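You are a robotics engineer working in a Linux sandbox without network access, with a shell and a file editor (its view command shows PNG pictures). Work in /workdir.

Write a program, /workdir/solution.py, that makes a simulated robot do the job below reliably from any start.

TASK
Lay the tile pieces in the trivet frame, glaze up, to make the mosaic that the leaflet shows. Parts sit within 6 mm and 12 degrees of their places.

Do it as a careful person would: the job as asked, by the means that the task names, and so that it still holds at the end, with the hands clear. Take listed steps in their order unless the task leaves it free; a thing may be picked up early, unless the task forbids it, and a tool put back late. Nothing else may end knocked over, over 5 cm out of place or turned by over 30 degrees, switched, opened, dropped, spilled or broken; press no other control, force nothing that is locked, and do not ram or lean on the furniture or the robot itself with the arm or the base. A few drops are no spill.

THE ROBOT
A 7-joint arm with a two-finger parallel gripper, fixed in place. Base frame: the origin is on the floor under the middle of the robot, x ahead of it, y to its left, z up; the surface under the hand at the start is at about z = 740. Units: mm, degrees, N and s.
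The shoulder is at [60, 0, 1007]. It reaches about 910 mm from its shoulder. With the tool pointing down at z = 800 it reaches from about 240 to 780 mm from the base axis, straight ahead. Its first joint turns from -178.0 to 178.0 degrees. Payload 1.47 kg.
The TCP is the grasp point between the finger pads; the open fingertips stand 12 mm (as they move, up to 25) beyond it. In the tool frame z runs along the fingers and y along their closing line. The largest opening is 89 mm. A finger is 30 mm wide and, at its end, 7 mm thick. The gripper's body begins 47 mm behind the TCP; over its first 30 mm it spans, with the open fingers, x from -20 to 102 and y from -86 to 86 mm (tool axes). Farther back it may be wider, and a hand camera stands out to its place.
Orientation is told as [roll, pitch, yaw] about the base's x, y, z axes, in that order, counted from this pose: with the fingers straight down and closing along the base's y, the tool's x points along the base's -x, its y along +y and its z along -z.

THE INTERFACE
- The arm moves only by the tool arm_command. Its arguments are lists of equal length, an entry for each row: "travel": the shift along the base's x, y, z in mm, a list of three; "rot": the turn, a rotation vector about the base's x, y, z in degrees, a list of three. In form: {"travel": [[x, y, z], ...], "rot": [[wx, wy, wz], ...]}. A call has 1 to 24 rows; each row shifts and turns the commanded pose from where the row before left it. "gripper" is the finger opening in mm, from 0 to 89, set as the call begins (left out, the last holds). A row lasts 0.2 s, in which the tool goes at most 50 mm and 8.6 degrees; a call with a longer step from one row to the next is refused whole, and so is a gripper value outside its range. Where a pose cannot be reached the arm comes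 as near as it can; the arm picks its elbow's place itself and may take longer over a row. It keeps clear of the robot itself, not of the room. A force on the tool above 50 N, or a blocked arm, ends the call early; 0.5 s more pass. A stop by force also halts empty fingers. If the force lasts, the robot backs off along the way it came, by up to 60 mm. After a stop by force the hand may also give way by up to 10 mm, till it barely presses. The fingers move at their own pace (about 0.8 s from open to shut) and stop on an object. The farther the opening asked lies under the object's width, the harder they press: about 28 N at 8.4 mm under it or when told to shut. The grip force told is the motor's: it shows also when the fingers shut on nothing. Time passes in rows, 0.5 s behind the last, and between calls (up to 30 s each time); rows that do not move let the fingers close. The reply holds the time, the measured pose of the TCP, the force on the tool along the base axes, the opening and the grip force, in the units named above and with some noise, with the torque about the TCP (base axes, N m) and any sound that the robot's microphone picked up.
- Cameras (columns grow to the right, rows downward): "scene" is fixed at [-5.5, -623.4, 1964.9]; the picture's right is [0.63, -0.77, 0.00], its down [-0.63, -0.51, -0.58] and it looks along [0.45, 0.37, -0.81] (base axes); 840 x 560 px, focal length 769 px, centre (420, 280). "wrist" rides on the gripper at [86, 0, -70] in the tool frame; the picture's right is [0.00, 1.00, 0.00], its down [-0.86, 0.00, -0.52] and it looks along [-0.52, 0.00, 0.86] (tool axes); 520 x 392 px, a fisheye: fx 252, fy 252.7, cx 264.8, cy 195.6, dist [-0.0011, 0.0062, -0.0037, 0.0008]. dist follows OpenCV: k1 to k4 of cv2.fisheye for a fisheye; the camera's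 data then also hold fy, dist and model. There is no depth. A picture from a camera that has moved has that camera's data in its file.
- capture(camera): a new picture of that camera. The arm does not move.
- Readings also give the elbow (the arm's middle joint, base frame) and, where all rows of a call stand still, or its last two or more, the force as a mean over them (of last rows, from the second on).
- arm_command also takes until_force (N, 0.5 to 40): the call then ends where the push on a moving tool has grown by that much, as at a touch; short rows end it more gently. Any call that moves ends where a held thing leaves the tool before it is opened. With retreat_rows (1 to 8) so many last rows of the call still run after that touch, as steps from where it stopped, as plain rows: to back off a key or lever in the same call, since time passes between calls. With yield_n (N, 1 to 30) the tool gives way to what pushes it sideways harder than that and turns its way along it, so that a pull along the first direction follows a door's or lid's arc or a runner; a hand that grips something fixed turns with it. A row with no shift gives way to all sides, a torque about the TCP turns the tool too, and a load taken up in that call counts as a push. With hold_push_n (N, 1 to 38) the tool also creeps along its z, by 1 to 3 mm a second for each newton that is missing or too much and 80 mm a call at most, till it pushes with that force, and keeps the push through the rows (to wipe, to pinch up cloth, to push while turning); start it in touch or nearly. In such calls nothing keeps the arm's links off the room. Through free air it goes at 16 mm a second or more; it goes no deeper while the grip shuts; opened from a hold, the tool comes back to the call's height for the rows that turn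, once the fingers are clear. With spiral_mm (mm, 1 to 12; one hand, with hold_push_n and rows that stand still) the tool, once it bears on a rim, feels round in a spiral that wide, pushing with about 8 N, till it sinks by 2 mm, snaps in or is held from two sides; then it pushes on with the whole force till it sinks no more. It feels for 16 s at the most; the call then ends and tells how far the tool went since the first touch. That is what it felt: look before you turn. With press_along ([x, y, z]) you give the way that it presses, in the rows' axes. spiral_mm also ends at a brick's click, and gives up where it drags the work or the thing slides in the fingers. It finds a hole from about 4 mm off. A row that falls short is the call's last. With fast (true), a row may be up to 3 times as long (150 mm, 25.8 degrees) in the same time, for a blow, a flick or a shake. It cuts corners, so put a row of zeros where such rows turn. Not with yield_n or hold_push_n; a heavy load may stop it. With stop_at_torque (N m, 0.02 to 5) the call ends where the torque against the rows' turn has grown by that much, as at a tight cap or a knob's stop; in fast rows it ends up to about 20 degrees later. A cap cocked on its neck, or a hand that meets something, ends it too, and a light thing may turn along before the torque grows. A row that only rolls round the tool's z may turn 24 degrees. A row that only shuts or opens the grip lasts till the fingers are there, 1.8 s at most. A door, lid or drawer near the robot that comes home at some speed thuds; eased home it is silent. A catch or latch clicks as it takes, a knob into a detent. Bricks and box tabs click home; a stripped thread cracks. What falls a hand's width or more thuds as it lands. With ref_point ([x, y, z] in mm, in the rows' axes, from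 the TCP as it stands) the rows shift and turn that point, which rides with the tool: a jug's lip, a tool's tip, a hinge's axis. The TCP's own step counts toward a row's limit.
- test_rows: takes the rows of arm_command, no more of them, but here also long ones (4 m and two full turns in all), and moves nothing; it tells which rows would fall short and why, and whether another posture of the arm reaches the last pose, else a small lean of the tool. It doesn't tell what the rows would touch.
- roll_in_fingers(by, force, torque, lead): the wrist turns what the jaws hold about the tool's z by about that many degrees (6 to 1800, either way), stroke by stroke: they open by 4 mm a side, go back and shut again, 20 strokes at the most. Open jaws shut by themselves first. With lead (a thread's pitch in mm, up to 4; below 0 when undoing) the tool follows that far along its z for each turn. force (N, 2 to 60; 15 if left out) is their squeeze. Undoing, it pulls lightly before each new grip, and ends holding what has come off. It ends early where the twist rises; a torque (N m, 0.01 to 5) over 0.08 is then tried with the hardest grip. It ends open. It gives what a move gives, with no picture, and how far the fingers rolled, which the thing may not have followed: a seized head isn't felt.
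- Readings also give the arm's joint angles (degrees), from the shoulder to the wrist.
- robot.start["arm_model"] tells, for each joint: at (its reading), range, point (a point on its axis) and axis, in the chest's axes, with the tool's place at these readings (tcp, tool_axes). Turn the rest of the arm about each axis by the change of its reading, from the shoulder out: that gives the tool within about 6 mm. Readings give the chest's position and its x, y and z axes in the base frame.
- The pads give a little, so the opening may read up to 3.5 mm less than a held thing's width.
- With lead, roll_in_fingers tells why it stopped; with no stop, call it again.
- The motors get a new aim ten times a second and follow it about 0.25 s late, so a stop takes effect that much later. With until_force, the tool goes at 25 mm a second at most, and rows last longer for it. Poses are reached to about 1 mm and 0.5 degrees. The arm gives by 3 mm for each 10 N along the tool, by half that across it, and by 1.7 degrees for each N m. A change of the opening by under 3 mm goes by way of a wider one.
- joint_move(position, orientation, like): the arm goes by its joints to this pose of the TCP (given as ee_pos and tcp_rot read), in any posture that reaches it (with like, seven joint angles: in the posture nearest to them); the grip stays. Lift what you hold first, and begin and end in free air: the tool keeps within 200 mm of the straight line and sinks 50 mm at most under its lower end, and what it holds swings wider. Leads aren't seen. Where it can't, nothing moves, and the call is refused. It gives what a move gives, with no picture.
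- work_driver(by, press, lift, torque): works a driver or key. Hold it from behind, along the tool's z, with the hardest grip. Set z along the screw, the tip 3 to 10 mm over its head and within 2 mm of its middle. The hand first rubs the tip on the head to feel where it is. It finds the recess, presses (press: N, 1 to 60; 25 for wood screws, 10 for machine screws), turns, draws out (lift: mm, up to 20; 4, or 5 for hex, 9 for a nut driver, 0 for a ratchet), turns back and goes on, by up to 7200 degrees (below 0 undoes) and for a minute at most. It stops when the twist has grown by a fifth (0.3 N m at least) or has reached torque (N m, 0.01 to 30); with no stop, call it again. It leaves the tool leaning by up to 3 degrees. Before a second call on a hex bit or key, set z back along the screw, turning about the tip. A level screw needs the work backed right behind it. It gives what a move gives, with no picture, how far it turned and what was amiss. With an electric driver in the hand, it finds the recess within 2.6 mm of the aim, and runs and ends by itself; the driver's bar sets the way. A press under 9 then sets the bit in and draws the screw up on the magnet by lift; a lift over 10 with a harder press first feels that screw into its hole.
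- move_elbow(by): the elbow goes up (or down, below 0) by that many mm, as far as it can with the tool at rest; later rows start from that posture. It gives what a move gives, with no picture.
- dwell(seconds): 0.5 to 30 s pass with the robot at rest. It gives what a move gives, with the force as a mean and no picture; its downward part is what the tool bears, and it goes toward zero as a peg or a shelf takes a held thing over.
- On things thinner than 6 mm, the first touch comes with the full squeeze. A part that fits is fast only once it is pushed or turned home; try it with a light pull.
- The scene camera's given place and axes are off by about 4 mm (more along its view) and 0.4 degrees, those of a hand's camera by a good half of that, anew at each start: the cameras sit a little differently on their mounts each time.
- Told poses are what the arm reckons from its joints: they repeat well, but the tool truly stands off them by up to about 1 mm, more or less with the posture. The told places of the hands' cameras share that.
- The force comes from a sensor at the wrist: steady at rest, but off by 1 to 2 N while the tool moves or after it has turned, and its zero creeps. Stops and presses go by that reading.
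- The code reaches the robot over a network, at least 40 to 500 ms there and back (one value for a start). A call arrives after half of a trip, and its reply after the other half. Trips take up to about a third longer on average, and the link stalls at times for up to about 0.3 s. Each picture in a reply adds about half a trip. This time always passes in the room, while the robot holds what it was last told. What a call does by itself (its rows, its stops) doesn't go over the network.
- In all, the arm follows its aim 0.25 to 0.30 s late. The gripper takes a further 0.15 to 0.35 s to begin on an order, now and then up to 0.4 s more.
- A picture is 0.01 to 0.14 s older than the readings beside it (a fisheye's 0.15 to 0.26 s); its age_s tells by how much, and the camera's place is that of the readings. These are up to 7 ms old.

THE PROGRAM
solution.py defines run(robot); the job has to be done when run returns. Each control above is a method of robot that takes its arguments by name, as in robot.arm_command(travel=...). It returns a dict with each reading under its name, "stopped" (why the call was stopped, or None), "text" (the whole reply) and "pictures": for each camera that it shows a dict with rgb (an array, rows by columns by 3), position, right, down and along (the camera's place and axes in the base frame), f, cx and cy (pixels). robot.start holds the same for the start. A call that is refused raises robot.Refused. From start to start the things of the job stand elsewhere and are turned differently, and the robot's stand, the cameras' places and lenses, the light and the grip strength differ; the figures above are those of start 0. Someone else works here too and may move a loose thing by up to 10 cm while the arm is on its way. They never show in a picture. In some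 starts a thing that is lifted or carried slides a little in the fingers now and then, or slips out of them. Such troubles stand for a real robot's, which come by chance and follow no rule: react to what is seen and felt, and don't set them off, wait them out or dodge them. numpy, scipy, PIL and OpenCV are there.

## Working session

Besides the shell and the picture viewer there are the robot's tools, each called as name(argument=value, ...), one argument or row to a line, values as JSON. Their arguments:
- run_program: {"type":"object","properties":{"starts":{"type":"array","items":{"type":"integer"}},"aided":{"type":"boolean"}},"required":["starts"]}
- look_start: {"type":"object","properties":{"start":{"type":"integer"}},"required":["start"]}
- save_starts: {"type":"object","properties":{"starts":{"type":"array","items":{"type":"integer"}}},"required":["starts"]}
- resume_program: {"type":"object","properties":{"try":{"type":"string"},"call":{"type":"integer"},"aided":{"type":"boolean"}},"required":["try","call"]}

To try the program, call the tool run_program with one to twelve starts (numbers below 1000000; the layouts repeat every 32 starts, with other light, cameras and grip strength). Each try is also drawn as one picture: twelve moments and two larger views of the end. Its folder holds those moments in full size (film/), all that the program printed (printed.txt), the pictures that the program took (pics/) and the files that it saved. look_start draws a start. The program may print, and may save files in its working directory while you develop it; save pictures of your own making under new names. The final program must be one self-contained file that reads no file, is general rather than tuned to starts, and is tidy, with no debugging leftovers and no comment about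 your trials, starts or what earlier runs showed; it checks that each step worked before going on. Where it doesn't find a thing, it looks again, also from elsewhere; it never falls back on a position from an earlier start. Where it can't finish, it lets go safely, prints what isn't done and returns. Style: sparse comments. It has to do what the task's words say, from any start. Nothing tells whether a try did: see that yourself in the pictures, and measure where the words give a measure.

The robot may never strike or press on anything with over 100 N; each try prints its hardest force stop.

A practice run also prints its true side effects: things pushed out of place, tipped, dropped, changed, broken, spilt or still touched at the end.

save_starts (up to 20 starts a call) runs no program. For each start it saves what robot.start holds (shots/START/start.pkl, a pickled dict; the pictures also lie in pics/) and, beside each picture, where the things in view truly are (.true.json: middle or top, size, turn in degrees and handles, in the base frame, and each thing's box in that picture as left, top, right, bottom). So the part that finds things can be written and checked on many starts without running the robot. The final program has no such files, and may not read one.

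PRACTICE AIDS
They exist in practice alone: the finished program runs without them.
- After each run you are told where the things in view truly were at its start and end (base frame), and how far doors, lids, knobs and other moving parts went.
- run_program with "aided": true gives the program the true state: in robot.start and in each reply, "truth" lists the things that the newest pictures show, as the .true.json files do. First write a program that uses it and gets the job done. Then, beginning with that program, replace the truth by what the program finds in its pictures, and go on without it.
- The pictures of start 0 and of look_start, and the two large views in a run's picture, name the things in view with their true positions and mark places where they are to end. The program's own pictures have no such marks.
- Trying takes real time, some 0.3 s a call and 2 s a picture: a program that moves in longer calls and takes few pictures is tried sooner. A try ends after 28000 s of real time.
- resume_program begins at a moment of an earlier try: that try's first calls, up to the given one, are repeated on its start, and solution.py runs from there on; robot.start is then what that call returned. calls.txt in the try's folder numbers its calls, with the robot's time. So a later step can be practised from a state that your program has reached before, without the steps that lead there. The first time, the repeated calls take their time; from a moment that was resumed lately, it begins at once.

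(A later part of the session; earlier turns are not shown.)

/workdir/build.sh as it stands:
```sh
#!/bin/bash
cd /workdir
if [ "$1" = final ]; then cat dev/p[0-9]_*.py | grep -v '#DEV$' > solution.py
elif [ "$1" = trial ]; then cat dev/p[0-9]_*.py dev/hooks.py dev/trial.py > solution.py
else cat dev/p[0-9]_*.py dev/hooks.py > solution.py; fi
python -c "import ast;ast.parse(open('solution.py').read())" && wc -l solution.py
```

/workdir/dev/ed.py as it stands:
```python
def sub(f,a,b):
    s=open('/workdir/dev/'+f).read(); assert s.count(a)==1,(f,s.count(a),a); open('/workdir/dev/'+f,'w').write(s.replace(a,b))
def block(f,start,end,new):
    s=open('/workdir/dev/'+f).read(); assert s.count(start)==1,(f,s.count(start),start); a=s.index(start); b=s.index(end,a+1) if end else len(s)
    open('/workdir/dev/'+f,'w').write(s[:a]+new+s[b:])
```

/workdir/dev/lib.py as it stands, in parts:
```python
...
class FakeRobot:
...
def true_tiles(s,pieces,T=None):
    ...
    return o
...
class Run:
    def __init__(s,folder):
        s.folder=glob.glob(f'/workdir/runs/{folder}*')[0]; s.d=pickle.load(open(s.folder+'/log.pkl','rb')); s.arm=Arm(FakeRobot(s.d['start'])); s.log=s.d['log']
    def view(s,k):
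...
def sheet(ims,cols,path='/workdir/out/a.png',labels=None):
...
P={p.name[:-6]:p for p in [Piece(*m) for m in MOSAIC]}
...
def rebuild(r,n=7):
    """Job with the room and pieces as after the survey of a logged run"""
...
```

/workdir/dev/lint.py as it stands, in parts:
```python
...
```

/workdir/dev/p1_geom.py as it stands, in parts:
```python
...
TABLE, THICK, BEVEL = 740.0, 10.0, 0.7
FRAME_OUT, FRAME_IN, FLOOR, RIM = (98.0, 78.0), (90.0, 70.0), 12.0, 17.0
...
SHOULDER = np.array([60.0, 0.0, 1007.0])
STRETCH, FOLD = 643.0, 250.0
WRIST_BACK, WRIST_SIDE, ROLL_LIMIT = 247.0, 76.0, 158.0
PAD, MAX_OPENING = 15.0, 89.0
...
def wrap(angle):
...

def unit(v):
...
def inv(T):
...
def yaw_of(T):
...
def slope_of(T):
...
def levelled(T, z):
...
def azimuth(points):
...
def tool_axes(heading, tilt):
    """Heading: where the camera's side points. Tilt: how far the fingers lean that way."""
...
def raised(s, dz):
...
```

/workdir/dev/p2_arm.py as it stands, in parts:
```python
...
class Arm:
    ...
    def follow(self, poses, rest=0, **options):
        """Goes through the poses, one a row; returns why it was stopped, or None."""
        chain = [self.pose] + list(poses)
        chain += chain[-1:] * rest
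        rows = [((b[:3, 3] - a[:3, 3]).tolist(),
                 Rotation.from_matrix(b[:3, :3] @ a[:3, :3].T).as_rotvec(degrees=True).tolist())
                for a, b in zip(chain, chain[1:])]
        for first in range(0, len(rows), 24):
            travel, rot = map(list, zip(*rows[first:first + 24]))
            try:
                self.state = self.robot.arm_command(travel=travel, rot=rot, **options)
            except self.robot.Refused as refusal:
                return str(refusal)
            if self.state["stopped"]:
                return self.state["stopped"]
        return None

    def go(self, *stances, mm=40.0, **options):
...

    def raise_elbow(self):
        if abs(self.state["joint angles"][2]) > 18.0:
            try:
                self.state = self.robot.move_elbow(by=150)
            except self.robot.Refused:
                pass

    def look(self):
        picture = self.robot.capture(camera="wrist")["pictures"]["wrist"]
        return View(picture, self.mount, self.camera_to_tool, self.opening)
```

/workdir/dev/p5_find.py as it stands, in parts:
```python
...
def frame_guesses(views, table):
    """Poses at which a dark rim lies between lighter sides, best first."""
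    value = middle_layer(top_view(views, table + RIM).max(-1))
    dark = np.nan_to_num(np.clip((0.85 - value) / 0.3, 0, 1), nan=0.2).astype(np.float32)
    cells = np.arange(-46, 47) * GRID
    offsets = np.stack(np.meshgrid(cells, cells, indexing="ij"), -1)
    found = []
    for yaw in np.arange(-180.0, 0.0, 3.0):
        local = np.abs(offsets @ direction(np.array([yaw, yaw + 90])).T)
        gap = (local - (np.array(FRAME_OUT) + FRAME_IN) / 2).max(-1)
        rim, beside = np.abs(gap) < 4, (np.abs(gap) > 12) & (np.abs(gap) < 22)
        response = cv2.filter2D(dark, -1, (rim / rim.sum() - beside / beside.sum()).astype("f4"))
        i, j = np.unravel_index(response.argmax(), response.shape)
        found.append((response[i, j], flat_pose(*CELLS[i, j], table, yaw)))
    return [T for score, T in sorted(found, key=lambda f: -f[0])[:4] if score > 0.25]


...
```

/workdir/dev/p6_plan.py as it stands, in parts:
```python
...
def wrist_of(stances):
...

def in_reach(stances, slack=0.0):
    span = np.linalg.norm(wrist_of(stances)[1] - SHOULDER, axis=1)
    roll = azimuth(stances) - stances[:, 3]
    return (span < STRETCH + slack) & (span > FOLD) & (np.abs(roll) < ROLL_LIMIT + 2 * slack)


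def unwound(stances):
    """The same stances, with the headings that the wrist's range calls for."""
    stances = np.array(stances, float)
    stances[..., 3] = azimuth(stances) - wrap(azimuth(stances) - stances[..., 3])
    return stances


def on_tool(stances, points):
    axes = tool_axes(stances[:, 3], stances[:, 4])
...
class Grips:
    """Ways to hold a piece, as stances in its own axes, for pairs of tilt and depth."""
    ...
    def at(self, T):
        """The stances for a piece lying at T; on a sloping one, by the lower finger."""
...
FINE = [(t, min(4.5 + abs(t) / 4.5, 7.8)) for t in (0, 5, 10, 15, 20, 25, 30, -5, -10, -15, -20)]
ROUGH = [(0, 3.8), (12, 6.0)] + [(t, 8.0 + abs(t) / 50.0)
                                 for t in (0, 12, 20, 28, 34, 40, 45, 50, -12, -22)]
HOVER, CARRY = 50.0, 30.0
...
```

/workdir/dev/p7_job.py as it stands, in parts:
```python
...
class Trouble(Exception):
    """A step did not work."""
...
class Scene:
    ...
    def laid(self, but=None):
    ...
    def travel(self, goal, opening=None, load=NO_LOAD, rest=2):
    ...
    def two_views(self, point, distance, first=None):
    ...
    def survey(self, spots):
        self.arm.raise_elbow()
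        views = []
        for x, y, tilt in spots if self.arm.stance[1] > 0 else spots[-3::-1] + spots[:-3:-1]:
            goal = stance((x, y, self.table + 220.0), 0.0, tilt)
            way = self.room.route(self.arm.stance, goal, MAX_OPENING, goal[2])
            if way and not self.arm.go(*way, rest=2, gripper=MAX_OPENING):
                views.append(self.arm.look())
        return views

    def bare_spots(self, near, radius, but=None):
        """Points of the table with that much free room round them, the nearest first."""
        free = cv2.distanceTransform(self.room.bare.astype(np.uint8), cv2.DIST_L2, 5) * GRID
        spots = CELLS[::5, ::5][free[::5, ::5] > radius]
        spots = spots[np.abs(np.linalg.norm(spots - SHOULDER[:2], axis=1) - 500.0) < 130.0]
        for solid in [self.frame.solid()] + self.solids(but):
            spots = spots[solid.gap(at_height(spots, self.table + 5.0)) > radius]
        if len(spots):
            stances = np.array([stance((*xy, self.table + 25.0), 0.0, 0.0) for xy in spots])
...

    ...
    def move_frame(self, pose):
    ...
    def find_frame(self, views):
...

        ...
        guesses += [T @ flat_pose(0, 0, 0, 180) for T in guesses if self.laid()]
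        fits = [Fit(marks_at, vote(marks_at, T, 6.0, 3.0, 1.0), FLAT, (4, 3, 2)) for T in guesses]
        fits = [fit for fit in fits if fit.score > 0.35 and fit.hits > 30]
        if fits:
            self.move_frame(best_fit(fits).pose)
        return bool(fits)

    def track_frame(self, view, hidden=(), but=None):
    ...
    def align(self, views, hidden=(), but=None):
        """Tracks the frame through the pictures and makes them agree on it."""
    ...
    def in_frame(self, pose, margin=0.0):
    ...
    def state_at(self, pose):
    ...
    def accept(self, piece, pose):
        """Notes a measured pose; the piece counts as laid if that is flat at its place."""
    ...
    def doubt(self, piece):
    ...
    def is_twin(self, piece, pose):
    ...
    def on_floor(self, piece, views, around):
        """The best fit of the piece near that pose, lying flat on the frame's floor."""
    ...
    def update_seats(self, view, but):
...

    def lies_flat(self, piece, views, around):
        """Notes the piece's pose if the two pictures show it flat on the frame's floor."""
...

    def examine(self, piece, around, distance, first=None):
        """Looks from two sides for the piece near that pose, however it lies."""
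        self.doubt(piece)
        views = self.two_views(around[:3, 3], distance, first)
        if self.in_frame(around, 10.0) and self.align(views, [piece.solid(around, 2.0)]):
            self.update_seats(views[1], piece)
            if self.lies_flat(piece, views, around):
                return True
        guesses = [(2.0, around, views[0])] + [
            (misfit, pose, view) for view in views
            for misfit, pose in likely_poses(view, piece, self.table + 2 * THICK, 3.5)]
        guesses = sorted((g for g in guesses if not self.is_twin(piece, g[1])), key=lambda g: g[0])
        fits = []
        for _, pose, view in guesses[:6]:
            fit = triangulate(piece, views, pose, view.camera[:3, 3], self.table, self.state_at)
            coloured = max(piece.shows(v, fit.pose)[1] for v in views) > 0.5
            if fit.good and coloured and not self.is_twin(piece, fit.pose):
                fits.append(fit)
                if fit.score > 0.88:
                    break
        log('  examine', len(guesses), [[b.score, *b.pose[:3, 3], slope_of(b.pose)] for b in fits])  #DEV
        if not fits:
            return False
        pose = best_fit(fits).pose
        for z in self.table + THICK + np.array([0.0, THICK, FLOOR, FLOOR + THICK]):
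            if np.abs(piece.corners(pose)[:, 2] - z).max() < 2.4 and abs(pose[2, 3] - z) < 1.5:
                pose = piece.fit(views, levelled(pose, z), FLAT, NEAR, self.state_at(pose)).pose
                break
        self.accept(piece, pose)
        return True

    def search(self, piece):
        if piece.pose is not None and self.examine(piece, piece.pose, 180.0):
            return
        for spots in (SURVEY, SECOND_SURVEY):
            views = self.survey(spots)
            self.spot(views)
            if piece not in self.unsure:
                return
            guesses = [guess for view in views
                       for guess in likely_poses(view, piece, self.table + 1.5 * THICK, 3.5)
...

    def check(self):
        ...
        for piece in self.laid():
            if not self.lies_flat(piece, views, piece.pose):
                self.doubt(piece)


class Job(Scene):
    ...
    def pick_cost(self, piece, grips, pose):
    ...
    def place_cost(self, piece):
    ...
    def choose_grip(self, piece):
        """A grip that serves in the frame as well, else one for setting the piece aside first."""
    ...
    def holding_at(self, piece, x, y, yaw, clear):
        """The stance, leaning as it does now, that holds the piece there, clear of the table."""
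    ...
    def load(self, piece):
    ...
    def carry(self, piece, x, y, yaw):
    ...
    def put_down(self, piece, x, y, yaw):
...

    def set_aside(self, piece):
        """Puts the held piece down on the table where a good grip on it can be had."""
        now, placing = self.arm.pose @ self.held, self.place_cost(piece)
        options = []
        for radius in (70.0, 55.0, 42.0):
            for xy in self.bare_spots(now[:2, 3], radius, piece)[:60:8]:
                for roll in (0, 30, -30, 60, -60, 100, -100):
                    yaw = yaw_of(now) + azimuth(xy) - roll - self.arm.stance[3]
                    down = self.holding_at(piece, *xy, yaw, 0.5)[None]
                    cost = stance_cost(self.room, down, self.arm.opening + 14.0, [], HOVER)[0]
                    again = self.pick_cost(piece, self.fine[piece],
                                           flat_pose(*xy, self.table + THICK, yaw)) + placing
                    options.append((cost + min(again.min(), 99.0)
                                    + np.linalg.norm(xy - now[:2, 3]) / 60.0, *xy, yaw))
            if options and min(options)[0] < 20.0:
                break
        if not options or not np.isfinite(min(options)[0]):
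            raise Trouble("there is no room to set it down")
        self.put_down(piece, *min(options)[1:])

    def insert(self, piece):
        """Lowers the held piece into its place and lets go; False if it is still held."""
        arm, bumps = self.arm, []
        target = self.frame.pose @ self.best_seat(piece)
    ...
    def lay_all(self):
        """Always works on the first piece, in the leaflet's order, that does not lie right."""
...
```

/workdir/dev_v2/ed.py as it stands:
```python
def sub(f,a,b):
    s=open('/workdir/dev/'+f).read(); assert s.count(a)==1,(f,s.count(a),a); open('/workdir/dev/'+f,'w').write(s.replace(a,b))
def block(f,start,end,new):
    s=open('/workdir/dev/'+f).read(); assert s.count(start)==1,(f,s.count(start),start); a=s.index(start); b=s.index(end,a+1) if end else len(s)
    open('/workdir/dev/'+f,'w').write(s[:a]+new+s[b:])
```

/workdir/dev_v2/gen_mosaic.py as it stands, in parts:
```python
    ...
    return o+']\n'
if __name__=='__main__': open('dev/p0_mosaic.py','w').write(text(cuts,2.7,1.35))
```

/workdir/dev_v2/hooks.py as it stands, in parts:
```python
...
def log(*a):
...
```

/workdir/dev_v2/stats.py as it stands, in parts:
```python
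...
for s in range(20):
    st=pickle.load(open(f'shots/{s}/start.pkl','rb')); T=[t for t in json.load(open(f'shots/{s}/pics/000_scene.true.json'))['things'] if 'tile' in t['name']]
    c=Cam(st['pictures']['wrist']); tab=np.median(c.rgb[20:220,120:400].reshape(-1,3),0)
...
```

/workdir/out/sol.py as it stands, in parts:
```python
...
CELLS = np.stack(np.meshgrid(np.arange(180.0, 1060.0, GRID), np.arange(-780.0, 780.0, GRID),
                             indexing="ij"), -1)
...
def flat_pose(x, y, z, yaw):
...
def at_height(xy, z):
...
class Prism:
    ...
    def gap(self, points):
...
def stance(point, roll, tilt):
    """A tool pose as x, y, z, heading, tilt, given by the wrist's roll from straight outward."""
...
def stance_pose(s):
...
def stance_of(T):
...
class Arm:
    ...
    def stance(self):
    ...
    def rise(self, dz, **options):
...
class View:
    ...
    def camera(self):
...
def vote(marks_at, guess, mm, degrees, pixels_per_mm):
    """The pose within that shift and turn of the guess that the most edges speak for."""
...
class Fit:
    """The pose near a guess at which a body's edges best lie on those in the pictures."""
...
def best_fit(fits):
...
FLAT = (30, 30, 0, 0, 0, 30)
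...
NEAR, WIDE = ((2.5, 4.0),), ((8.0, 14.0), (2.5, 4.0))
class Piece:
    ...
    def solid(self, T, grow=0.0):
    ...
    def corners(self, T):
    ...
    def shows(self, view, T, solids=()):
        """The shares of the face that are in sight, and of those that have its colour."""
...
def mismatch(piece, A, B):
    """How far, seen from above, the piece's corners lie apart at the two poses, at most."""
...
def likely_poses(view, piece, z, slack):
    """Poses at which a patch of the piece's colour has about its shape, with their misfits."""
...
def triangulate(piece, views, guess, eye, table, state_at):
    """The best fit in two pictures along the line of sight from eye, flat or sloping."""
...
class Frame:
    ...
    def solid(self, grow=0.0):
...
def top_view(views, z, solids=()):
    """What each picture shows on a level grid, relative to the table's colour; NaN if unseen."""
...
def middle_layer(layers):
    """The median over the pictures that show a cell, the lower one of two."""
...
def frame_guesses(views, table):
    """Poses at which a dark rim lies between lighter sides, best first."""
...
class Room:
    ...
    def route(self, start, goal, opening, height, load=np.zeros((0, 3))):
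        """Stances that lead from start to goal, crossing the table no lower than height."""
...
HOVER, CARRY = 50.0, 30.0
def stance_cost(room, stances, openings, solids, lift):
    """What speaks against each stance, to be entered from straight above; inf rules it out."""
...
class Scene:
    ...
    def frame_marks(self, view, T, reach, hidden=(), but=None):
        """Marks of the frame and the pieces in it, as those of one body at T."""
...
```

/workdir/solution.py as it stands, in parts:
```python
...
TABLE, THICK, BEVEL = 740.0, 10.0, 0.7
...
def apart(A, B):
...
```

```bash
cd /workdir && sed -i "s|s.folder=glob.glob(f'/workdir/runs/{folder}\*')\[0\]|s.folder=sorted(glob.glob(f'/workdir/runs/{folder}*'))[0]|" dev/lib.py && python - <<'E'
import sys; sys.path.insert(0,'dev')
from ed import *
block('p7_job.py','    def lies_flat(self','    def search(self','''    def examine(self, piece, around, distance, first=None):
        """Looks from two sides for the piece near that pose, however it lies."""
        self.doubt(piece)
        views = self.two_views(around[:3, 3], distance, first)
        flat = None
        if self.in_frame(around, 10.0) and self.align(views, [piece.solid(around, 2.0)]):
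            self.update_seats(views[1], piece)
            flat = self.on_floor(piece, views, around)
            seat = inv(self.frame.pose) @ flat.pose  #DEV
            log('  seat', piece.name, flat.score, 'drift', seat[:2, 3] - (inv(self.frame.pose) @ around)[:2, 3], wrap(yaw_of(flat.pose) - yaw_of(around)), 'off', mismatch(piece, seat, piece.place))  #DEV
            flat = flat if flat.good else None
        free = None if flat and flat.score > 0.85 else self.in_space(piece, views, around)
        if flat and not (free and free.merit > flat.merit + 0.25):
            self.accept(piece, flat.pose)
        elif free:
            pose = free.pose
            for z in self.table + THICK + np.array([0.0, THICK, FLOOR, FLOOR + THICK]):
                if np.abs(piece.corners(pose)[:, 2] - z).max() < 2.4 and abs(pose[2, 3] - z) < 1.5:
                    pose = piece.fit(views, levelled(pose, z), FLAT, NEAR, self.state_at(pose)).pose
                    break
            self.accept(piece, pose)
        return piece not in self.unsure

    def in_space(self, piece, views, around):
        """The best fit of the piece in two pictures at any height and slope, or None."""
        guesses = [(2.0, around, views[0])] + [
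            (misfit, pose, view) for view in views
            for misfit, pose in likely_poses(view, piece, self.table + 2 * THICK, 3.5)]
        guesses = sorted((g for g in guesses if not self.is_twin(piece, g[1])), key=lambda g: g[0])
        fits = []
        for _, pose, view in guesses[:6]:
            fit = triangulate(piece, views, pose, view.camera[:3, 3], self.table, self.state_at)
            coloured = max(piece.shows(v, fit.pose)[1] for v in views) > 0.5
            if fit.good and coloured and not self.is_twin(piece, fit.pose):
                fits.append(fit)
                if fit.score > 0.88:
                    break
        log('  examine', len(guesses), [[b.score, *b.pose[:3, 3], slope_of(b.pose)] for b in fits])  #DEV
        return best_fit(fits) if fits else None

''')
sub('p7_job.py','''            if not self.lies_flat(piece, views, piece.pose):
                self.doubt(piece)
''','''            fit = self.on_floor(piece, views, piece.pose)
            log('  check', piece.name, fit.score, mismatch(piece, fit.pose, piece.pose), 'off', mismatch(piece, inv(self.frame.pose) @ fit.pose, piece.place))  #DEV
            if fit.good and fit.score > 0.8:
                self.accept(piece, fit.pose)
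            if fit.score <= 0.8 or piece.seat is None:
                self.doubt(piece)
''')
block('p6_plan.py','def in_reach(','def unwound','''def in_reach(stances, slack=0.0):
    """Whether the arm gets there with the elbow up and the wrist bent the usual way."""
    out = wrist_of(stances)[1] - SHOULDER
    span = np.linalg.norm(out, axis=1)
    fingers = tool_axes(stances[:, 3], stances[:, 4])[..., 2]
    corner = (FOREARM ** 2 + span ** 2 - UPPER_ARM ** 2) / (2 * FOREARM * span)
    bend = np.degrees(np.arcsin(out[:, 2] / span) - np.arccos(np.clip(corner, -1, 1))
                      - np.arctan2(fingers[:, 2], (fingers[:, :2] * unit(out[:, :2])).sum(1)))
    roll = azimuth(stances) - stances[:, 3]
    return ((span < STRETCH + slack) & (span > FOLD) & (bend > LEAST_BEND - slack)
            & (np.abs(roll) < ROLL_LIMIT + 2 * slack))


''')
sub('p0_mosaic.py' if 'STRETCH, FOLD' in open('dev/p0_mosaic.py').read() else 'p1_geom.py','STRETCH, FOLD = 643.0, 250.0\n','UPPER_ARM, FOREARM, STRETCH, FOLD, LEAST_BEND = 298.0, 351.0, 643.0, 250.0, 21.0\n')
E
cat > /tmp/m.py <<'E'
import sys,time; sys.path.insert(0,'/workdir/dev')
from lib import *
np.set_printoptions(precision=0,suppress=True,linewidth=200)
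# far pieces in all known layouts: which grips are there
pieces=list(P.values()); rough={p.name:Grips(p,ROUGH,True) for p in pieces}; fine={p.name:Grips(p,FINE,False) for p in pieces}
rs=[]
for s in range(20):
    try: tt=true_tiles(s,pieces)
    except Exception as e: print(s,'incomplete'); continue
    if len(tt)<14: print(s,'incomplete'); continue
    for p in pieces:
        T=tt[p.name]; r=np.hypot(T[0,3]-60,T[1,3]); rs.append(r)
        if r<790: continue
        o=[]
        for g in (fine[p.name],rough[p.name]):
            st=g.at(T); ok=in_reach(st)&in_reach(raised(st,HOVER)); c=np.where(ok,g.flaw+.2*abs(st[:,4]),np.inf); k=c.argmin()
            o.append((int(ok.sum()),round(float(c[k]),1),int(azimuth(st[k])-st[k,3]),int(st[k,4])))
        print(s,p.name,int(r),o)
print(np.sort(rs)[:8])
E
python /tmp/m.py
```

```text
0 small white piece 843 [(0, inf, -170, 0), (14, 9.2, 9, 34)]
2 large teal piece 825 [(0, inf, -107, 0), (26, 10.5, 30, 40)]
3 large blue piece 798 [(3, 7.1, -32, 25), (47, 7.7, -32, 28)]
5 large teal piece 852 [(0, inf, -28, 0), (13, 12.8, -28, 50)]
5 large blue piece 804 [(0, inf, -155, 0), (26, 11.4, 24, 34)]
6 large teal piece 837 [(0, inf, 79, 0), (17, 11.5, 35, 45)]
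6 large blue piece 811 [(5, 6.6, 20, 20), (34, 6.5, 20, 20)]
11 small yellow piece 837 [(1, 16.1, 6, 30), (18, 11.4, -24, 40)]
13 small teal piece 857 [(0, inf, 96, 0), (9, 13.2, 32, 50)]
14 small white piece 817 [(1, 23.2, -27, 30), (26, 14.9, 2, 28)]
14 large blue piece 823 [(3, 8.6, 22, 25), (28, 9.2, 22, 28)]
[295. 311. 313. 313. 316. 329. 332. 334.]
```

```bash
cd /workdir && python - <<'E'
import sys; sys.path.insert(0,'dev')
from ed import *
sub('p7_job.py','np.abs(np.linalg.norm(spots - SHOULDER[:2], axis=1) - 500.0) < 130.0','np.abs(np.linalg.norm(spots - SHOULDER[:2], axis=1) - 515.0) < 145.0')
block('p7_job.py','    def set_aside(self','    def insert(self','''    def set_aside(self, piece):
        """Puts the held piece down on the table where a good grip on it can be had."""
        now, placing = self.arm.pose @ self.held, self.place_cost(piece)
        here, options = self.arm.stance, []
        for radius in (70.0, 55.0, 42.0):
            for xy in self.bare_spots(now[:2, 3], radius, piece)[:120:10]:
                for roll in (0, 35, -35, 70, -70, 95, -95, 125, -125):
                    yaw = yaw_of(now) + azimuth(xy) - roll - here[3]
                    down = self.holding_at(piece, *xy, yaw, 0.5)
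                    cost = stance_cost(self.room, down[None], self.arm.opening + 14.0, [], HOVER)[0]
                    if np.isfinite(cost) and self.room.route(
                            here, raised(down, CARRY), self.arm.opening, here[2], self.load(piece)):
                        again = self.pick_cost(piece, self.fine[piece],
                                               flat_pose(*xy, self.table + THICK, yaw)) + placing
                        options.append((cost + min(again.min(), 99.0)
                                        + np.linalg.norm(xy - now[:2, 3]) / 60.0, *xy, yaw))
            if options and min(options)[0] < 20.0:
                break
        if not options:
            raise Trouble("there is no room to set it down")
        self.put_down(piece, *min(options)[1:])

''')
E
cat >> dev/lib.py <<'E'
class Kin:
    """a robot that follows perfectly"""
    class Refused(Exception): pass
    def __init__(s,start): s.start=start; s.state=dict(start); s.path=[]
    def put(s,st,w):
        T=stance_pose(st); s.state=dict(s.state,ee_pos=T[:3,3],tcp_rot=Rotation.from_matrix(T[:3,:3]@np.diag([-1.,1,-1])).as_euler('xyz',degrees=True),grip_width=w,stopped=None)
        s.state['joint angles']=[0,0,0,0,0,50,azimuth(st)-st[3]]; s.path.append(st); return s.state
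    def arm_command(s,travel,rot,gripper=None,**k):
        a=Arm.__new__(Arm)
        for t,r in zip(travel,rot):
            a.state=s.state; T=a.pose; old=a.stance; T[:3,:3]=Rotation.from_rotvec(r,degrees=True).as_matrix()@T[:3,:3]; T[:3,3]+=t
            st=stance_of(T); st[3]=old[3]+wrap(st[3]-old[3]); s.put(st,s.state['grip_width'] if gripper is None else gripper)
        return s.state
def kin_job(r):
    job=rebuild(r); job.arm.robot=Kin(r.d['start']); return job
E
cat > /tmp/n.py <<'E'
import sys,time; sys.path.insert(0,'/workdir/dev')
from lib import *
np.set_printoptions(precision=0,suppress=True,linewidth=200)
G=Job.__init__.__globals__
for n in sys.argv[1:]:
    r=Run(n); job=kin_job(r); k=job.arm.robot
    for p in job.pieces:
        if p.pose is None or np.hypot(p.pose[0,3]-60,p.pose[1,3])<790: continue
        job.arm.state=k.put(stance((500,0,850),0,0),89); g=job.choose_grip(p)
        if g is None: print(n,p.name,'NO GRIP'); continue
        t0=time.time(); keep=p.pose
        try:
            job.travel(raised(g.stance,HOVER),g.opening); job.grip=g
            job.arm.state=k.put(g.stance,g.width); job.held=inv(job.arm.pose)@p.pose; job.arm.rise(CARRY); k.path=[]
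            if g.fine: T=job.frame.pose@p.place; job.carry(p,*T[:2,3],yaw_of(T))
            else: job.set_aside(p)
            e=job.arm.stance; res='-> %s roll %d, in reach %s'%(e,azimuth(e)-e[3],in_reach(np.array(k.path),4).all())
            job.travel(stance((500,0,850),0,0),89)
        except Trouble as t: res='TROUBLE %s'%t
        print(n,p.name,g.fine,g.stance,int(azimuth(g.stance)-g.stance[3]),res,'%.1fs'%(time.time()-t0)); p.pose=keep
E
python /tmp/n.py 012_start5 011_start6 011_start11 011_start13 012_start0 012_start14 012_start8
```

```text
012_start5 large teal piece False [ 745. -506.  766.   -9.   50.] -27 -> [458.  30. 792.  99.  50.] roll -94, in reach True 0.2s
012_start5 large blue piece False [ 775. -407.  770.  -55.   34.] 25 -> [ 376. -410.  796.   41.   34.] roll -92, in reach True 0.3s
011_start6 large teal piece NO GRIP
011_start6 large blue piece NO GRIP
011_start11 small yellow piece False [ 861. -240.  769.    7.   40.] -23 -> [ 664. -241.  794. -117.   40.] roll 95, in reach True 0.3s
011_start13 small teal piece False [838. 328. 768.  -9.  50.] 32 -> [413. 152. 794. -74.  50.] roll 97, in reach True 0.8s
012_start0 small white piece False [ 762. -457.  770.  -43.   34.] 9 -> [ 493. -487.  795.   47.   34.] roll -95, in reach True 0.3s
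012_start0 large blue piece True [ 810. -272.  768.  -38.   25.] 17 -> [ 615. -120.  798. -166.   25.] roll 154, in reach True 0.0s
012_start14 small white piece False [ 803. -334.  768.   25.   50.] -48 -> [ 562. -414.  793.   32.   50.] roll -71, in reach True 0.3s
012_start14 large blue piece True [ 765. -390.  771.  -52.   25.] 23 -> [495. -42. 801. -94.  25.] roll 88, in reach True 0.0s
```

```bash
cd /workdir && cat >> dev/lib.py <<'E'
def chart_image(job,views):
    L=top_view(views,740); im=np.nan_to_num(np.stack([middle_layer(L[...,i]) for i in range(3)],-1))*130
    room=job.room; im[room.others]=im[room.others]*.5+(127,0,127); im[room.levels[1]==0]=im[room.levels[1]==0]*.5+(127,0,0)
    if room.leaflet is not None:
        m=room.leaflet.gap(at_height(CELLS,741.))<0; im[m]=im[m]*.6+(0,100,0)
    return np.clip(im,0,255)[::-1,::-1]
E
python - <<'E'
import sys; sys.path.insert(0,'/workdir/dev')
from lib import *
ims=[];lab=[]
for n in ['011_start6','012_start5','011_start11','011_start13','012_start0','012_start14','012_start8','012_start7','012_start1']:
    r=Run(n); job=rebuild(r); ims.append(chart_image(job,[r.view(k) for k in range(7)])); lab.append(n)
sheet(ims,3,labels=lab)
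E
```

```text
(no output)
```

View /workdir/out/a.png

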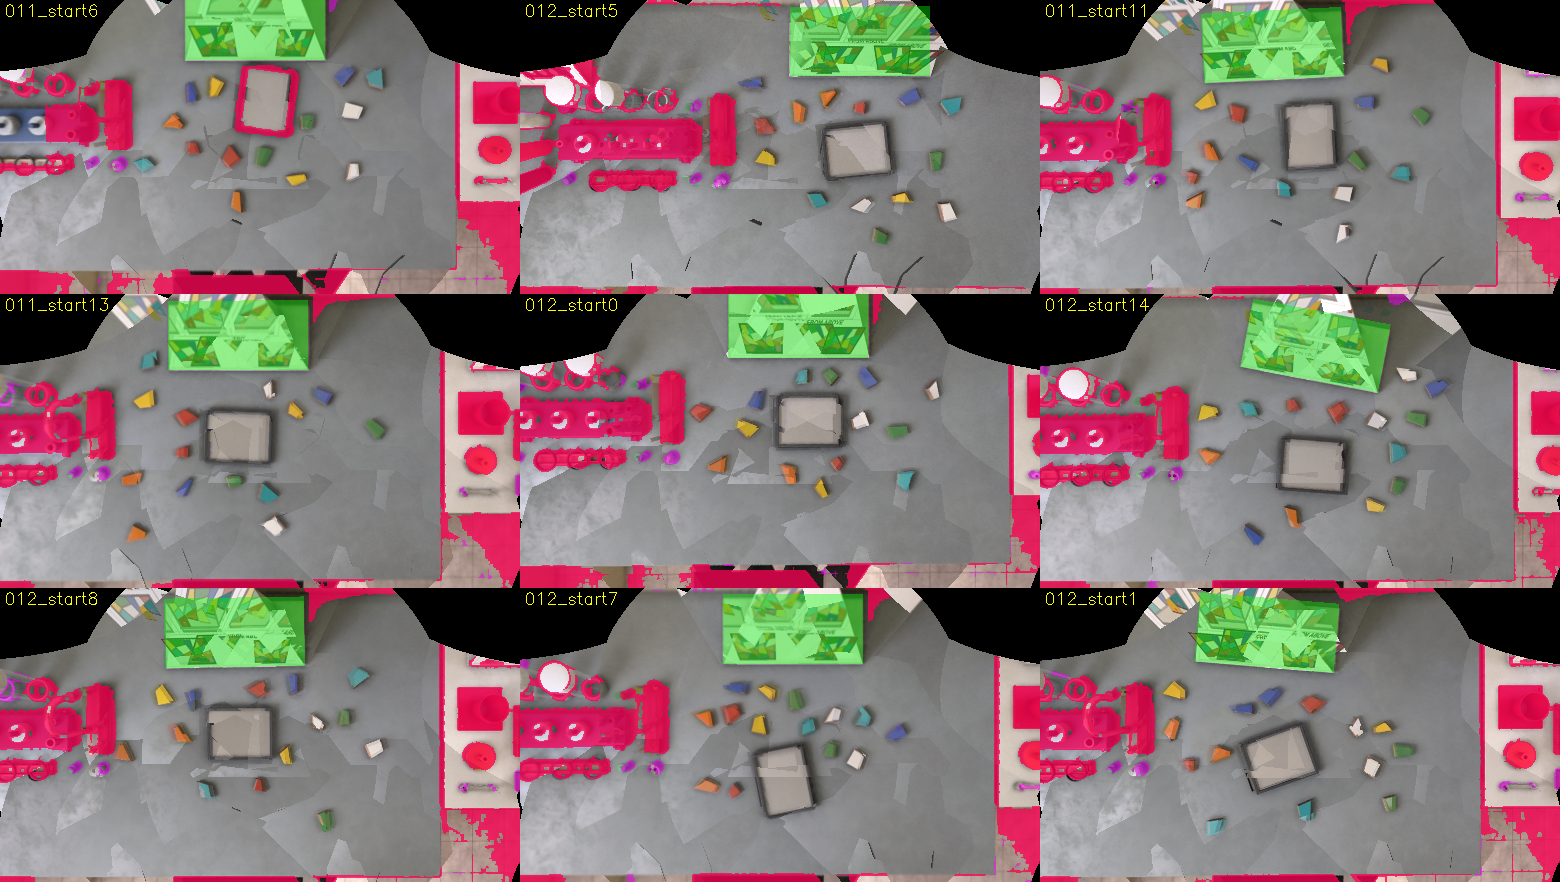

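```bash
cd /workdir && cat > /tmp/o.py <<'E'
import sys; sys.path.insert(0,'/workdir/dev')
from lib import *
np.set_printoptions(precision=0,suppress=True,linewidth=200)
for n in ['011_start6','012_start5','011_start11','011_start13','012_start0','012_start14','012_start8','012_start7','012_start1','011_start9']:
    r=Run(n); job=Job(FakeRobot(r.d['start'])); views=[r.view(k) for k in range(7)]
    def marks_at(T, reach): return [m for view in views for m in job.frame_marks(view, T, reach)]
    o=[]
    for T in frame_guesses(views,740.):
        f=Fit(marks_at, vote(marks_at, T, 6.0, 3.0, 1.0), FLAT, (4, 3, 2)); o.append('%s %d: %.2f %d %.2f'%(T[:2,3],yaw_of(T),f.score,f.hits,f.merit))
    print(n,r.d['frame'][:2,3],*o,sep=' | ')
E
python /tmp/o.py
```

```text
011_start6 | [756. -20.] | [666. 753.] -90: 0.49 39 0.37 | [753. -21.] -9: 0.41 181 0.34 | [753. -24.] -6: 0.40 178 0.34 | [756. -18.] -12: 0.40 178 0.34
012_start5 | [ 602. -293.] | [ 609. -234.] -84: 0.64 229 0.50 | [ 609. -234.] -81: 0.63 227 0.50 | [ 609. -234.] -87: 0.63 228 0.50 | [ 612. -234.] -78: 0.62 225 0.50
011_start11 | [649. -33.] | [651. -30.] -177: 0.76 405 0.65 | [651. -30.] -180: 0.76 404 0.65 | [651. -30.] -174: 0.77 406 0.65 | [654. -30.] -3: 0.77 406 0.65
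011_start13 | [629.  63.] | [630.  60.] -93: 0.71 338 0.63 | [630.  60.] -90: 0.71 337 0.63 | [630.  60.] -96: 0.71 339 0.63 | [630.  60.] -87: 0.71 338 0.63
012_start0 | [675. -89.] | [678. -90.] -90: 0.84 379 0.71 | [678. -87.] -93: 0.84 379 0.71 | [675. -87.] -87: 0.84 379 0.71 | [678. -87.] -96: 0.84 379 0.71
012_start14 | [544. -38.] | [549. -39.] -93: 0.84 317 0.75 | [549. -39.] -96: 0.84 317 0.75 | [549. -39.] -90: 0.84 317 0.75 | [549. -39.] -99: 0.84 317 0.75
012_start8 | [623.  60.] | [624.  57.] -90: 0.65 305 0.53 | [624.  57.] -93: 0.64 301 0.53 | [624.  57.] -87: 0.64 301 0.52 | [624.  57.] -96: 0.62 296 0.51
012_start7 | [482. -12.] | [489. -15.] -168: 0.75 215 0.67 | [489. -15.] -171: 0.74 214 0.67 | [489. -15.] -174: 0.74 213 0.66 | [489. -15.] -165: 0.75 215 0.67
012_start1 | [550.  61.] | [555.  60.] -72: 0.75 265 0.66 | [555.  60.] -69: 0.75 265 0.66 | [555.  60.] -75: 0.75 265 0.67 | [555.  60.] -66: 0.75 264 0.66
011_start9 | [643.  50.] | [645.  48.] -90: 0.42 208 0.36 | [645.  48.] -87: 0.42 208 0.36 | [645.  48.] -93: 0.42 206 0.36 | [648.  45.] -84: 0.42 209 0.36
```

```bash
cd /workdir && python - <<'E'
import sys,pickle; sys.path.insert(0,'dev')
from ed import *
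for s in range(20): print(s,[round(x) for x in pickle.load(open(f'shots/{s}/start.pkl','rb'))['joint angles']],end='; ')
sub('p5_find.py','''    return [T for score, T in sorted(found, key=lambda f: -f[0])[:4] if score > 0.25]
''','''    guesses = []
    for score, T in sorted(found, key=lambda f: -f[0]):
        if score > 0.25 and all(apart(T, other)[0] > 30.0 for other in guesses):
            guesses.append(T)
    return guesses[:4]
''')
sub('p5_find.py','"""Poses at which a dark rim lies between lighter sides, best first."""','"""Distinct poses at which a dark rim lies between lighter sides, best first."""')
sub('p7_job.py','''        fits = [Fit(marks_at, vote(marks_at, T, 6.0, 3.0, 1.0), FLAT, (4, 3, 2)) for T in guesses]
        fits = [fit for fit in fits if fit.score > 0.35 and fit.hits > 30]
        if fits:
            self.move_frame(best_fit(fits).pose)
''','''        fits = [Fit(marks_at, vote(marks_at, T, 8.0, 5.0, 1.0), FLAT, (4, 3, 2)) for T in guesses]
        fits = [fit for fit in fits if fit.score > 0.25 and fit.hits > 30]
        if fits:
            self.move_frame(max(fits, key=lambda fit: fit.hits).pose)
''')
block('p2_arm.py','    def raise_elbow(self):','    def look(self)','''    def call(self, control, **arguments):
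        """Works one of the robot's controls; returns why it was stopped or refused, or None."""
        try:
            self.state = control(**arguments)
        except self.robot.Refused as refusal:
            return str(refusal)
        return self.state["stopped"]

    def tidy_posture(self):
        """Keeps the elbow up and, by a move high over the table, the wrist bent the usual way."""
        if abs(self.state["joint angles"][4]) > 100.0:
            high = raised(self.stance, max(TABLE + 300.0 - self.stance[2], 0.0))
            home = np.r_[460.0, 0.0, TABLE + 320.0]
            self.go(raised(self.stance, 60.0), np.r_[(high[:2] + home[:2]) / 2, high[2:]])
            r = self.call(self.robot.joint_move, position=home.tolist(), orientation=[0, 0, 180],
                      like=[0, -10, 0, 100, 0, 90, 0])
            log('  unflip', r, self.state["joint angles"])  #DEV
        if abs(self.state["joint angles"][2]) > 18.0:
            self.call(self.robot.move_elbow, by=150)

''')
sub('p2_arm.py','''            try:
                self.state = self.robot.arm_command(travel=travel, rot=rot, **options)
            except self.robot.Refused as refusal:
                return str(refusal)
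            if self.state["stopped"]:
                return self.state["stopped"]
''','''            stopped = self.call(self.robot.arm_command, travel=travel, rot=rot, **options)
            if stopped:
                return stopped
''')
s=open('dev/p7_job.py').read().replace('raise_elbow','tidy_posture'); open('dev/p7_job.py','w').write(s)
E
python /tmp/n.py 011_start6 2>&1 | tail; python /tmp/o.py 2>&1 | cut -c1-200
./build.sh; cat >> solution.py <<'E'
def run(robot):
    st = dict(robot.start); st['pictures'] = robot.capture(camera='wrist')['pictures']
    class R: pass
    arm = Arm.__new__(Arm); arm.robot = robot; arm.state = st
    print(arm.stance, st['joint angles'])
    arm.tidy_posture()
    print(arm.stance, arm.state['joint angles'], arm.state['text'][:300], _LOG)
E
```

```text
0 [26, 2, 7, 112, 0, 67, -147]; 1 [41, 2, 2, 101, 0, 77, -137]; 2 [42, -10, -5, 113, -1, 77, -143]; 3 [34, 1, 2, 106, 0, 73, -144]; 4 [36, 1, 2, 105, 0, 74, -142]; 5 [93, -33, -55, 115, -27, 86, -134]; 6 [60, -34, -23, 126, -13, 86, -138]; 7 [30, -5, 0, 104, 0, 81, -149]; 8 [-105, -44, 62, 118, 38, 87, 126]; 9 [-45, -27, 2, 135, 1, 72, 136]; 10 [53, -23, 0, 130, 0, 73, -127]; 11 [75, -31, -38, 124, -19, 82, -136]; 12 [56, -18, -22, 119, -7, 78, -144]; 13 [43, -12, -3, 111, -1, 81, -140]; 14 [-47, -1, -2, 114, 0, 67, 131]; 15 [-82, -51, 45, 122, 34, 98, 136]; 16 [56, -28, 0, 124, 0, 84, -124]; 17 [-99, -44, 60, 114, 37, 92, 133]; 18 [-40, -14, 12, 121, 3, 73, 150]; 19 [-50, 2, 5, 102, 0, 76, 135]; 011_start6 large teal piece False [ 816. -352.  767.  -61.   45.] 35 -> [ 594. -372.  793. -105.   45.] roll 69, in reach True 0.2s
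011_start6 large blue piece True [ 814. -242.  770.  -39.   20.] 20 -> [759. -70. 800.  -7.  20.] roll 1, in reach True 0.0s
011_start6 | [756. -20.] | [666. 753.] -90: 0.49 39 0.37 | [753. -21.] -9: 0.41 181 0.34 | [666. 705.] -93: 0.46 52 0.39 | [183. 165.] -84: 0.09 9 0.07
012_start5 | [ 602. -293.] | [ 609. -234.] -84: 0.64 229 0.50 | [618. 447.] -93: 0.36 106 0.29 | [195. -66.] -138: 0.30 38 0.26 | [600. 474.] -6: 0.38 98 0.31
011_start11 | [649. -33.] | [651. -30.] -177: 0.76 405 0.65 | [615. 747.] -90: 0.44 42 0.37 | [612. 585.] -96: 0.36 51 0.27 | [195. -66.] -138: 0.25 31 0.22
011_start13 | [629.  63.] | [630.  60.] -93: 0.71 338 0.63 | [663. 513.] -174: 0.38 72 0.32 | [708. 519.] -171: 0.23 38 0.18
012_start0 | [675. -89.] | [678. -90.] -90: 0.84 379 0.71
012_start14 | [544. -38.] | [549. -39.] -93: 0.84 317 0.75 | [528. -12.] -180: 0.50 186 0.43 | [570. -15.] -3: 0.38 161 0.33 | [600. 516.] -171: 0.24 55 0.19
012_start8 | [623.  60.] | [624.  57.] -90: 0.65 305 0.53 | [702. 519.] -171: 0.26 45 0.20
012_start7 | [482. -12.] | [489. -15.] -168: 0.75 215 0.67 | [618. 654.] -90: 0.33 40 0.27 | [597. 582.] -3: 0.31 51 0.25 | [621. 543.] -84: 0.31 65 0.25
012_start1 | [550.  61.] | [555.  60.] -72: 0.75 265 0.66 | [615. 765.] -90: 0.65 43 0.57 | [528.  75.] -162: 0.37 128 0.34 | [543.  30.] -168: 0.48 165 0.41
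011_start9 | [643.  50.] | [645.  48.] -90: 0.42 208 0.36 | [666.  75.] -180: 0.29 133 0.24 | [666.  21.] -177: 0.25 129 0.20 | [672. 507.] -6: 0.33 61 0.26
1805 solution.py
```

resume_program(
  try="012_start5",
  call=250,
)

```text
start 5: the program ran to its end; ended at 437 s after 3 calls; force stops 0; side effects: none; picture: runs/013_start5/film.png
truly, at the start (base frame, mm): trivet frame middle [608.0, -231.0, 749.0], turned -84.0 degrees; small tile piece middle [737.0, -243.0, 745.0], turned 78.0 degrees; small tile piece middle [446.0, -245.0, 745.0], turned -134.0 degrees; small tile piece middle [471.0, -366.0, 745.0], turned -1.0 degrees; small tile piece middle [803.0, 81.0, 745.0], turned -170.0 degrees; small tile piece middle [355.0, -305.0, 745.0], turned -102.0 degrees; small tile piece middle [722.0, -55.0, 745.0], turned -99.0 degrees; small tile piece middle [462.0, -113.0, 745.0], turned -178.0 degrees; large tile piece middle [764.0, -150.0, 745.0], turned 118.0 degrees; large tile piece middle [581.0, -464.0, 745.0], turned 172.0 degrees; large tile piece middle [761.0, -390.0, 745.0], turned 126.0 degrees; large tile piece middle [582.0, 37.0, 745.0], turned 156.0 degrees; large tile piece middle [681.0, 42.0, 745.0], turned -173.0 degrees; large tile piece middle [738.0, -512.0, 745.0], turned 11.0 degrees; large tile piece middle [428.0, -501.0, 745.0], turned 0.0 degrees; spout middle [677.0, 175.0, 826.0], turned 0.0 degrees
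truly, at the end (base frame, mm): trivet frame middle [603.0, -292.0, 749.0], turned -78.0 degrees; small tile piece middle [667.0, -353.0, 757.0], turned -78.0 degrees; small tile piece middle [653.0, -321.0, 757.0], turned -79.0 degrees; small tile piece middle [627.0, -213.0, 757.0], turned -80.0 degrees; small tile piece middle [644.0, -296.0, 757.0], turned -79.0 degrees; small tile piece middle [355.0, -305.0, 745.0], turned -102.0 degrees; small tile piece middle [722.0, -55.0, 745.0], turned -99.0 degrees; small tile piece middle [586.0, -228.0, 757.0], turned -79.0 degrees; large tile piece middle [764.0, -150.0, 745.0], turned 118.0 degrees; large tile piece middle [645.0, -247.0, 757.0], turned -79.0 degrees; large tile piece middle [761.0, -390.0, 745.0], turned 126.0 degrees; large tile piece middle [603.0, -326.0, 757.0], turned -78.0 degrees; large tile piece middle [681.0, 42.0, 745.0], turned -173.0 degrees; large tile piece middle [362.0, -416.0, 745.0], turned -79.0 degrees; large tile piece middle [614.0, -262.0, 757.0], turned -78.0 degrees; spout middle [677.0, 175.0, 826.0], turned 0.0 degrees
[ 2.908e+02 -4.287e+02  8.499e+02 -6.120e+01  1.000e-01] [-88.5, 47.0, 46.9, 82.9, 144.0, -65.6, -154.6]
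[ 4.59100000e+02 -3.00000000e-01  1.06010000e+03 -1.00698133e-01
 -2.00000000e-01] [-0.7, -15.4, 0.5, 117.5, 0.3, 78.0, -0.2] time: 436.9
ee_pos: [459.1, -0.3, 1060.1]
tcp_rot: [-0.2, -0.2, 179.9]
ft_force: [0.0, 0.3, 0.7]
moment: [-0.05, 0.02, -0.01]
grip_width: 88.7
grip_force: 0.1
joint angles: [-0.7, -15.4, 0.5, 117.5, 0.3, 78.0, -0.2]
elbow: [33.0, 0.9, 1303.0]
chest position: [0.1, -0.1, 1006.7]
chest axes: [[1.0, 0. ['  unflip None [-0.70 -15.40 0.50 117.50 0.30 78.00 -0.20]']
```

```bash
cd /workdir && python - <<'E'
import sys,pickle; sys.path.insert(0,'dev')
from ed import *
print(pickle.load(open(f'shots/4/start.pkl','rb'))['ee_pos'])
block('p2_arm.py','''            r = self.call(self.robot.joint_move''','''        if abs(self.state["joint angles"][2]) > 18.0:''','''            self.call(self.robot.joint_move, position=home.tolist(), orientation=[0, 0, 180],
                      like=[0, -15, 0, 115, 0, 80, 0])
            log('  unflip', self.state["joint angles"])  #DEV
''')
block('p7_job.py','    def find_frame(self','    def track_frame(','''    def find_frame(self, views):
        def fit_in(some, guess, mm, degrees):
            def marks_at(T, reach):
                return [m for view in some for m in self.frame_marks(view, T, reach)]

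            return Fit(marks_at, vote(marks_at, guess, mm, degrees, 1.0), FLAT, (4, 3, 2))

        def support(pose):
            fits = [fit_in([view], pose, 4.0, 1.5) for view in views]
            return sum(fit.hits for fit in fits if fit.score > 0.6 and fit.hits > 20)

        guesses = frame_guesses(views, self.table)
        guesses += [T @ flat_pose(0, 0, 0, 180) for T in guesses if self.laid()]
        poses = [fit_in(views, T, 8.0, 5.0).pose for T in guesses]
        supports = [support(pose) for pose in poses]
        log('  find', supports, [T[:2, 3] for T in poses])  #DEV
        if max(supports, default=0) > 40:
            self.move_frame(poses[np.argmax(supports)])
        return max(supports, default=0) > 40

''')
y=pickle.load(open(f'shots/4/start.pkl','rb'))['ee_pos'][1]
open('dev/trial_drop.py','w').write(open('dev/trial.py').read())
open('dev/trial.py','w').write('''

def trial(job):
    if abs(job.arm.robot.start['ee_pos'][1] - %.1f) > 0.3: return
    P = job.pieces
    def lay(n):
        for p in P[n:]: job.tries[p] += 1000
        job.lay_all()
        for p in P[n:]: job.tries[p] -= 1000
    for n, d in ((1, (40, -30, 0, 8)), (5, (5, 4, 0, 0)), (6, (-25, 35, 0, -10)), (11, (0, 0, 0, 0)), (12, (60, 60, 0, 15))):
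        log('TRIAL frame', d)
        job.move_frame(job.frame.pose @ flat_pose(*d)); lay(n)
''' % y)
E
cat > /tmp/o.py <<'E'
import sys,time; sys.path.insert(0,'/workdir/dev')
from lib import *
np.set_printoptions(precision=0,suppress=True,linewidth=200)
Job.__init__.__globals__['log']=print
for n in ['011_start6','012_start5','011_start11','011_start13','012_start0','012_start14','012_start8','012_start7','012_start1','011_start9']:
    r=Run(n); job=Job(FakeRobot(r.d['start'])); views=[r.view(k) for k in range(7)]; t=time.time()
    job.find_frame(views); print(n,r.d['frame'][:2,3],job.frame.pose[:2,3],round(time.time()-t,1))
E
python /tmp/o.py; ./build.sh trial; python dev/lint.py
```

```text
[442.8, 298.4, 1032.6]
  find [0, 314, 0, 0] [array([663., 751.]), array([756., -18.]), array([663., 714.]), array([194., 171.])]
011_start6 [756. -20.] [756. -18.] 2.1
  find [327, 0, 0, 21] [array([ 608., -231.]), array([614., 441.]), array([197., -64.]), array([595., 479.])]
012_start5 [ 602. -293.] [ 608. -231.] 2.2
  find [476, 0, 0, 0] [array([651., -30.]), array([611., 734.]), array([610., 593.]), array([196., -64.])]
011_start11 [649. -33.] [651. -30.] 2.1
  find [389, 29, 0] [array([631.,  64.]), array([668., 519.]), array([713., 523.])]
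011_start13 [629.  63.] [631.  64.] 1.9
  find [379] [array([677., -88.])]
012_start0 [675. -89.] [677. -88.] 1.5
  find [323, 103, 0, 0] [array([547., -37.]), array([528., -15.]), array([568., -18.]), array([599., 519.])]
012_start14 [544. -38.] [547. -37.] 2.1
  find [377, 0] [array([625.,  58.]), array([714., 527.])]
012_start8 [623.  60.] [625.  58.] 1.6
  find [246, 0, 0, 24] [array([485., -13.]), array([614., 664.]), array([596., 579.]), array([615., 548.])]
012_start7 [482. -12.] [485. -13.] 2.1
  find [305, 40, 0, 102] [array([552.,  62.]), array([613., 774.]), array([527.,  75.]), array([540.,  37.])]
012_start1 [550.  61.] [552.  62.] 2.1
  find [401, 41, 0, 29] [array([644.,  51.]), array([664.,  71.]), array([665.,  27.]), array([666., 519.])]
011_start9 [643.  50.] [644.  51.] 2.2
1825 solution.py
undefined set()
self.? set()
unused ['_look']
long [1811, 1813, 1823]
```

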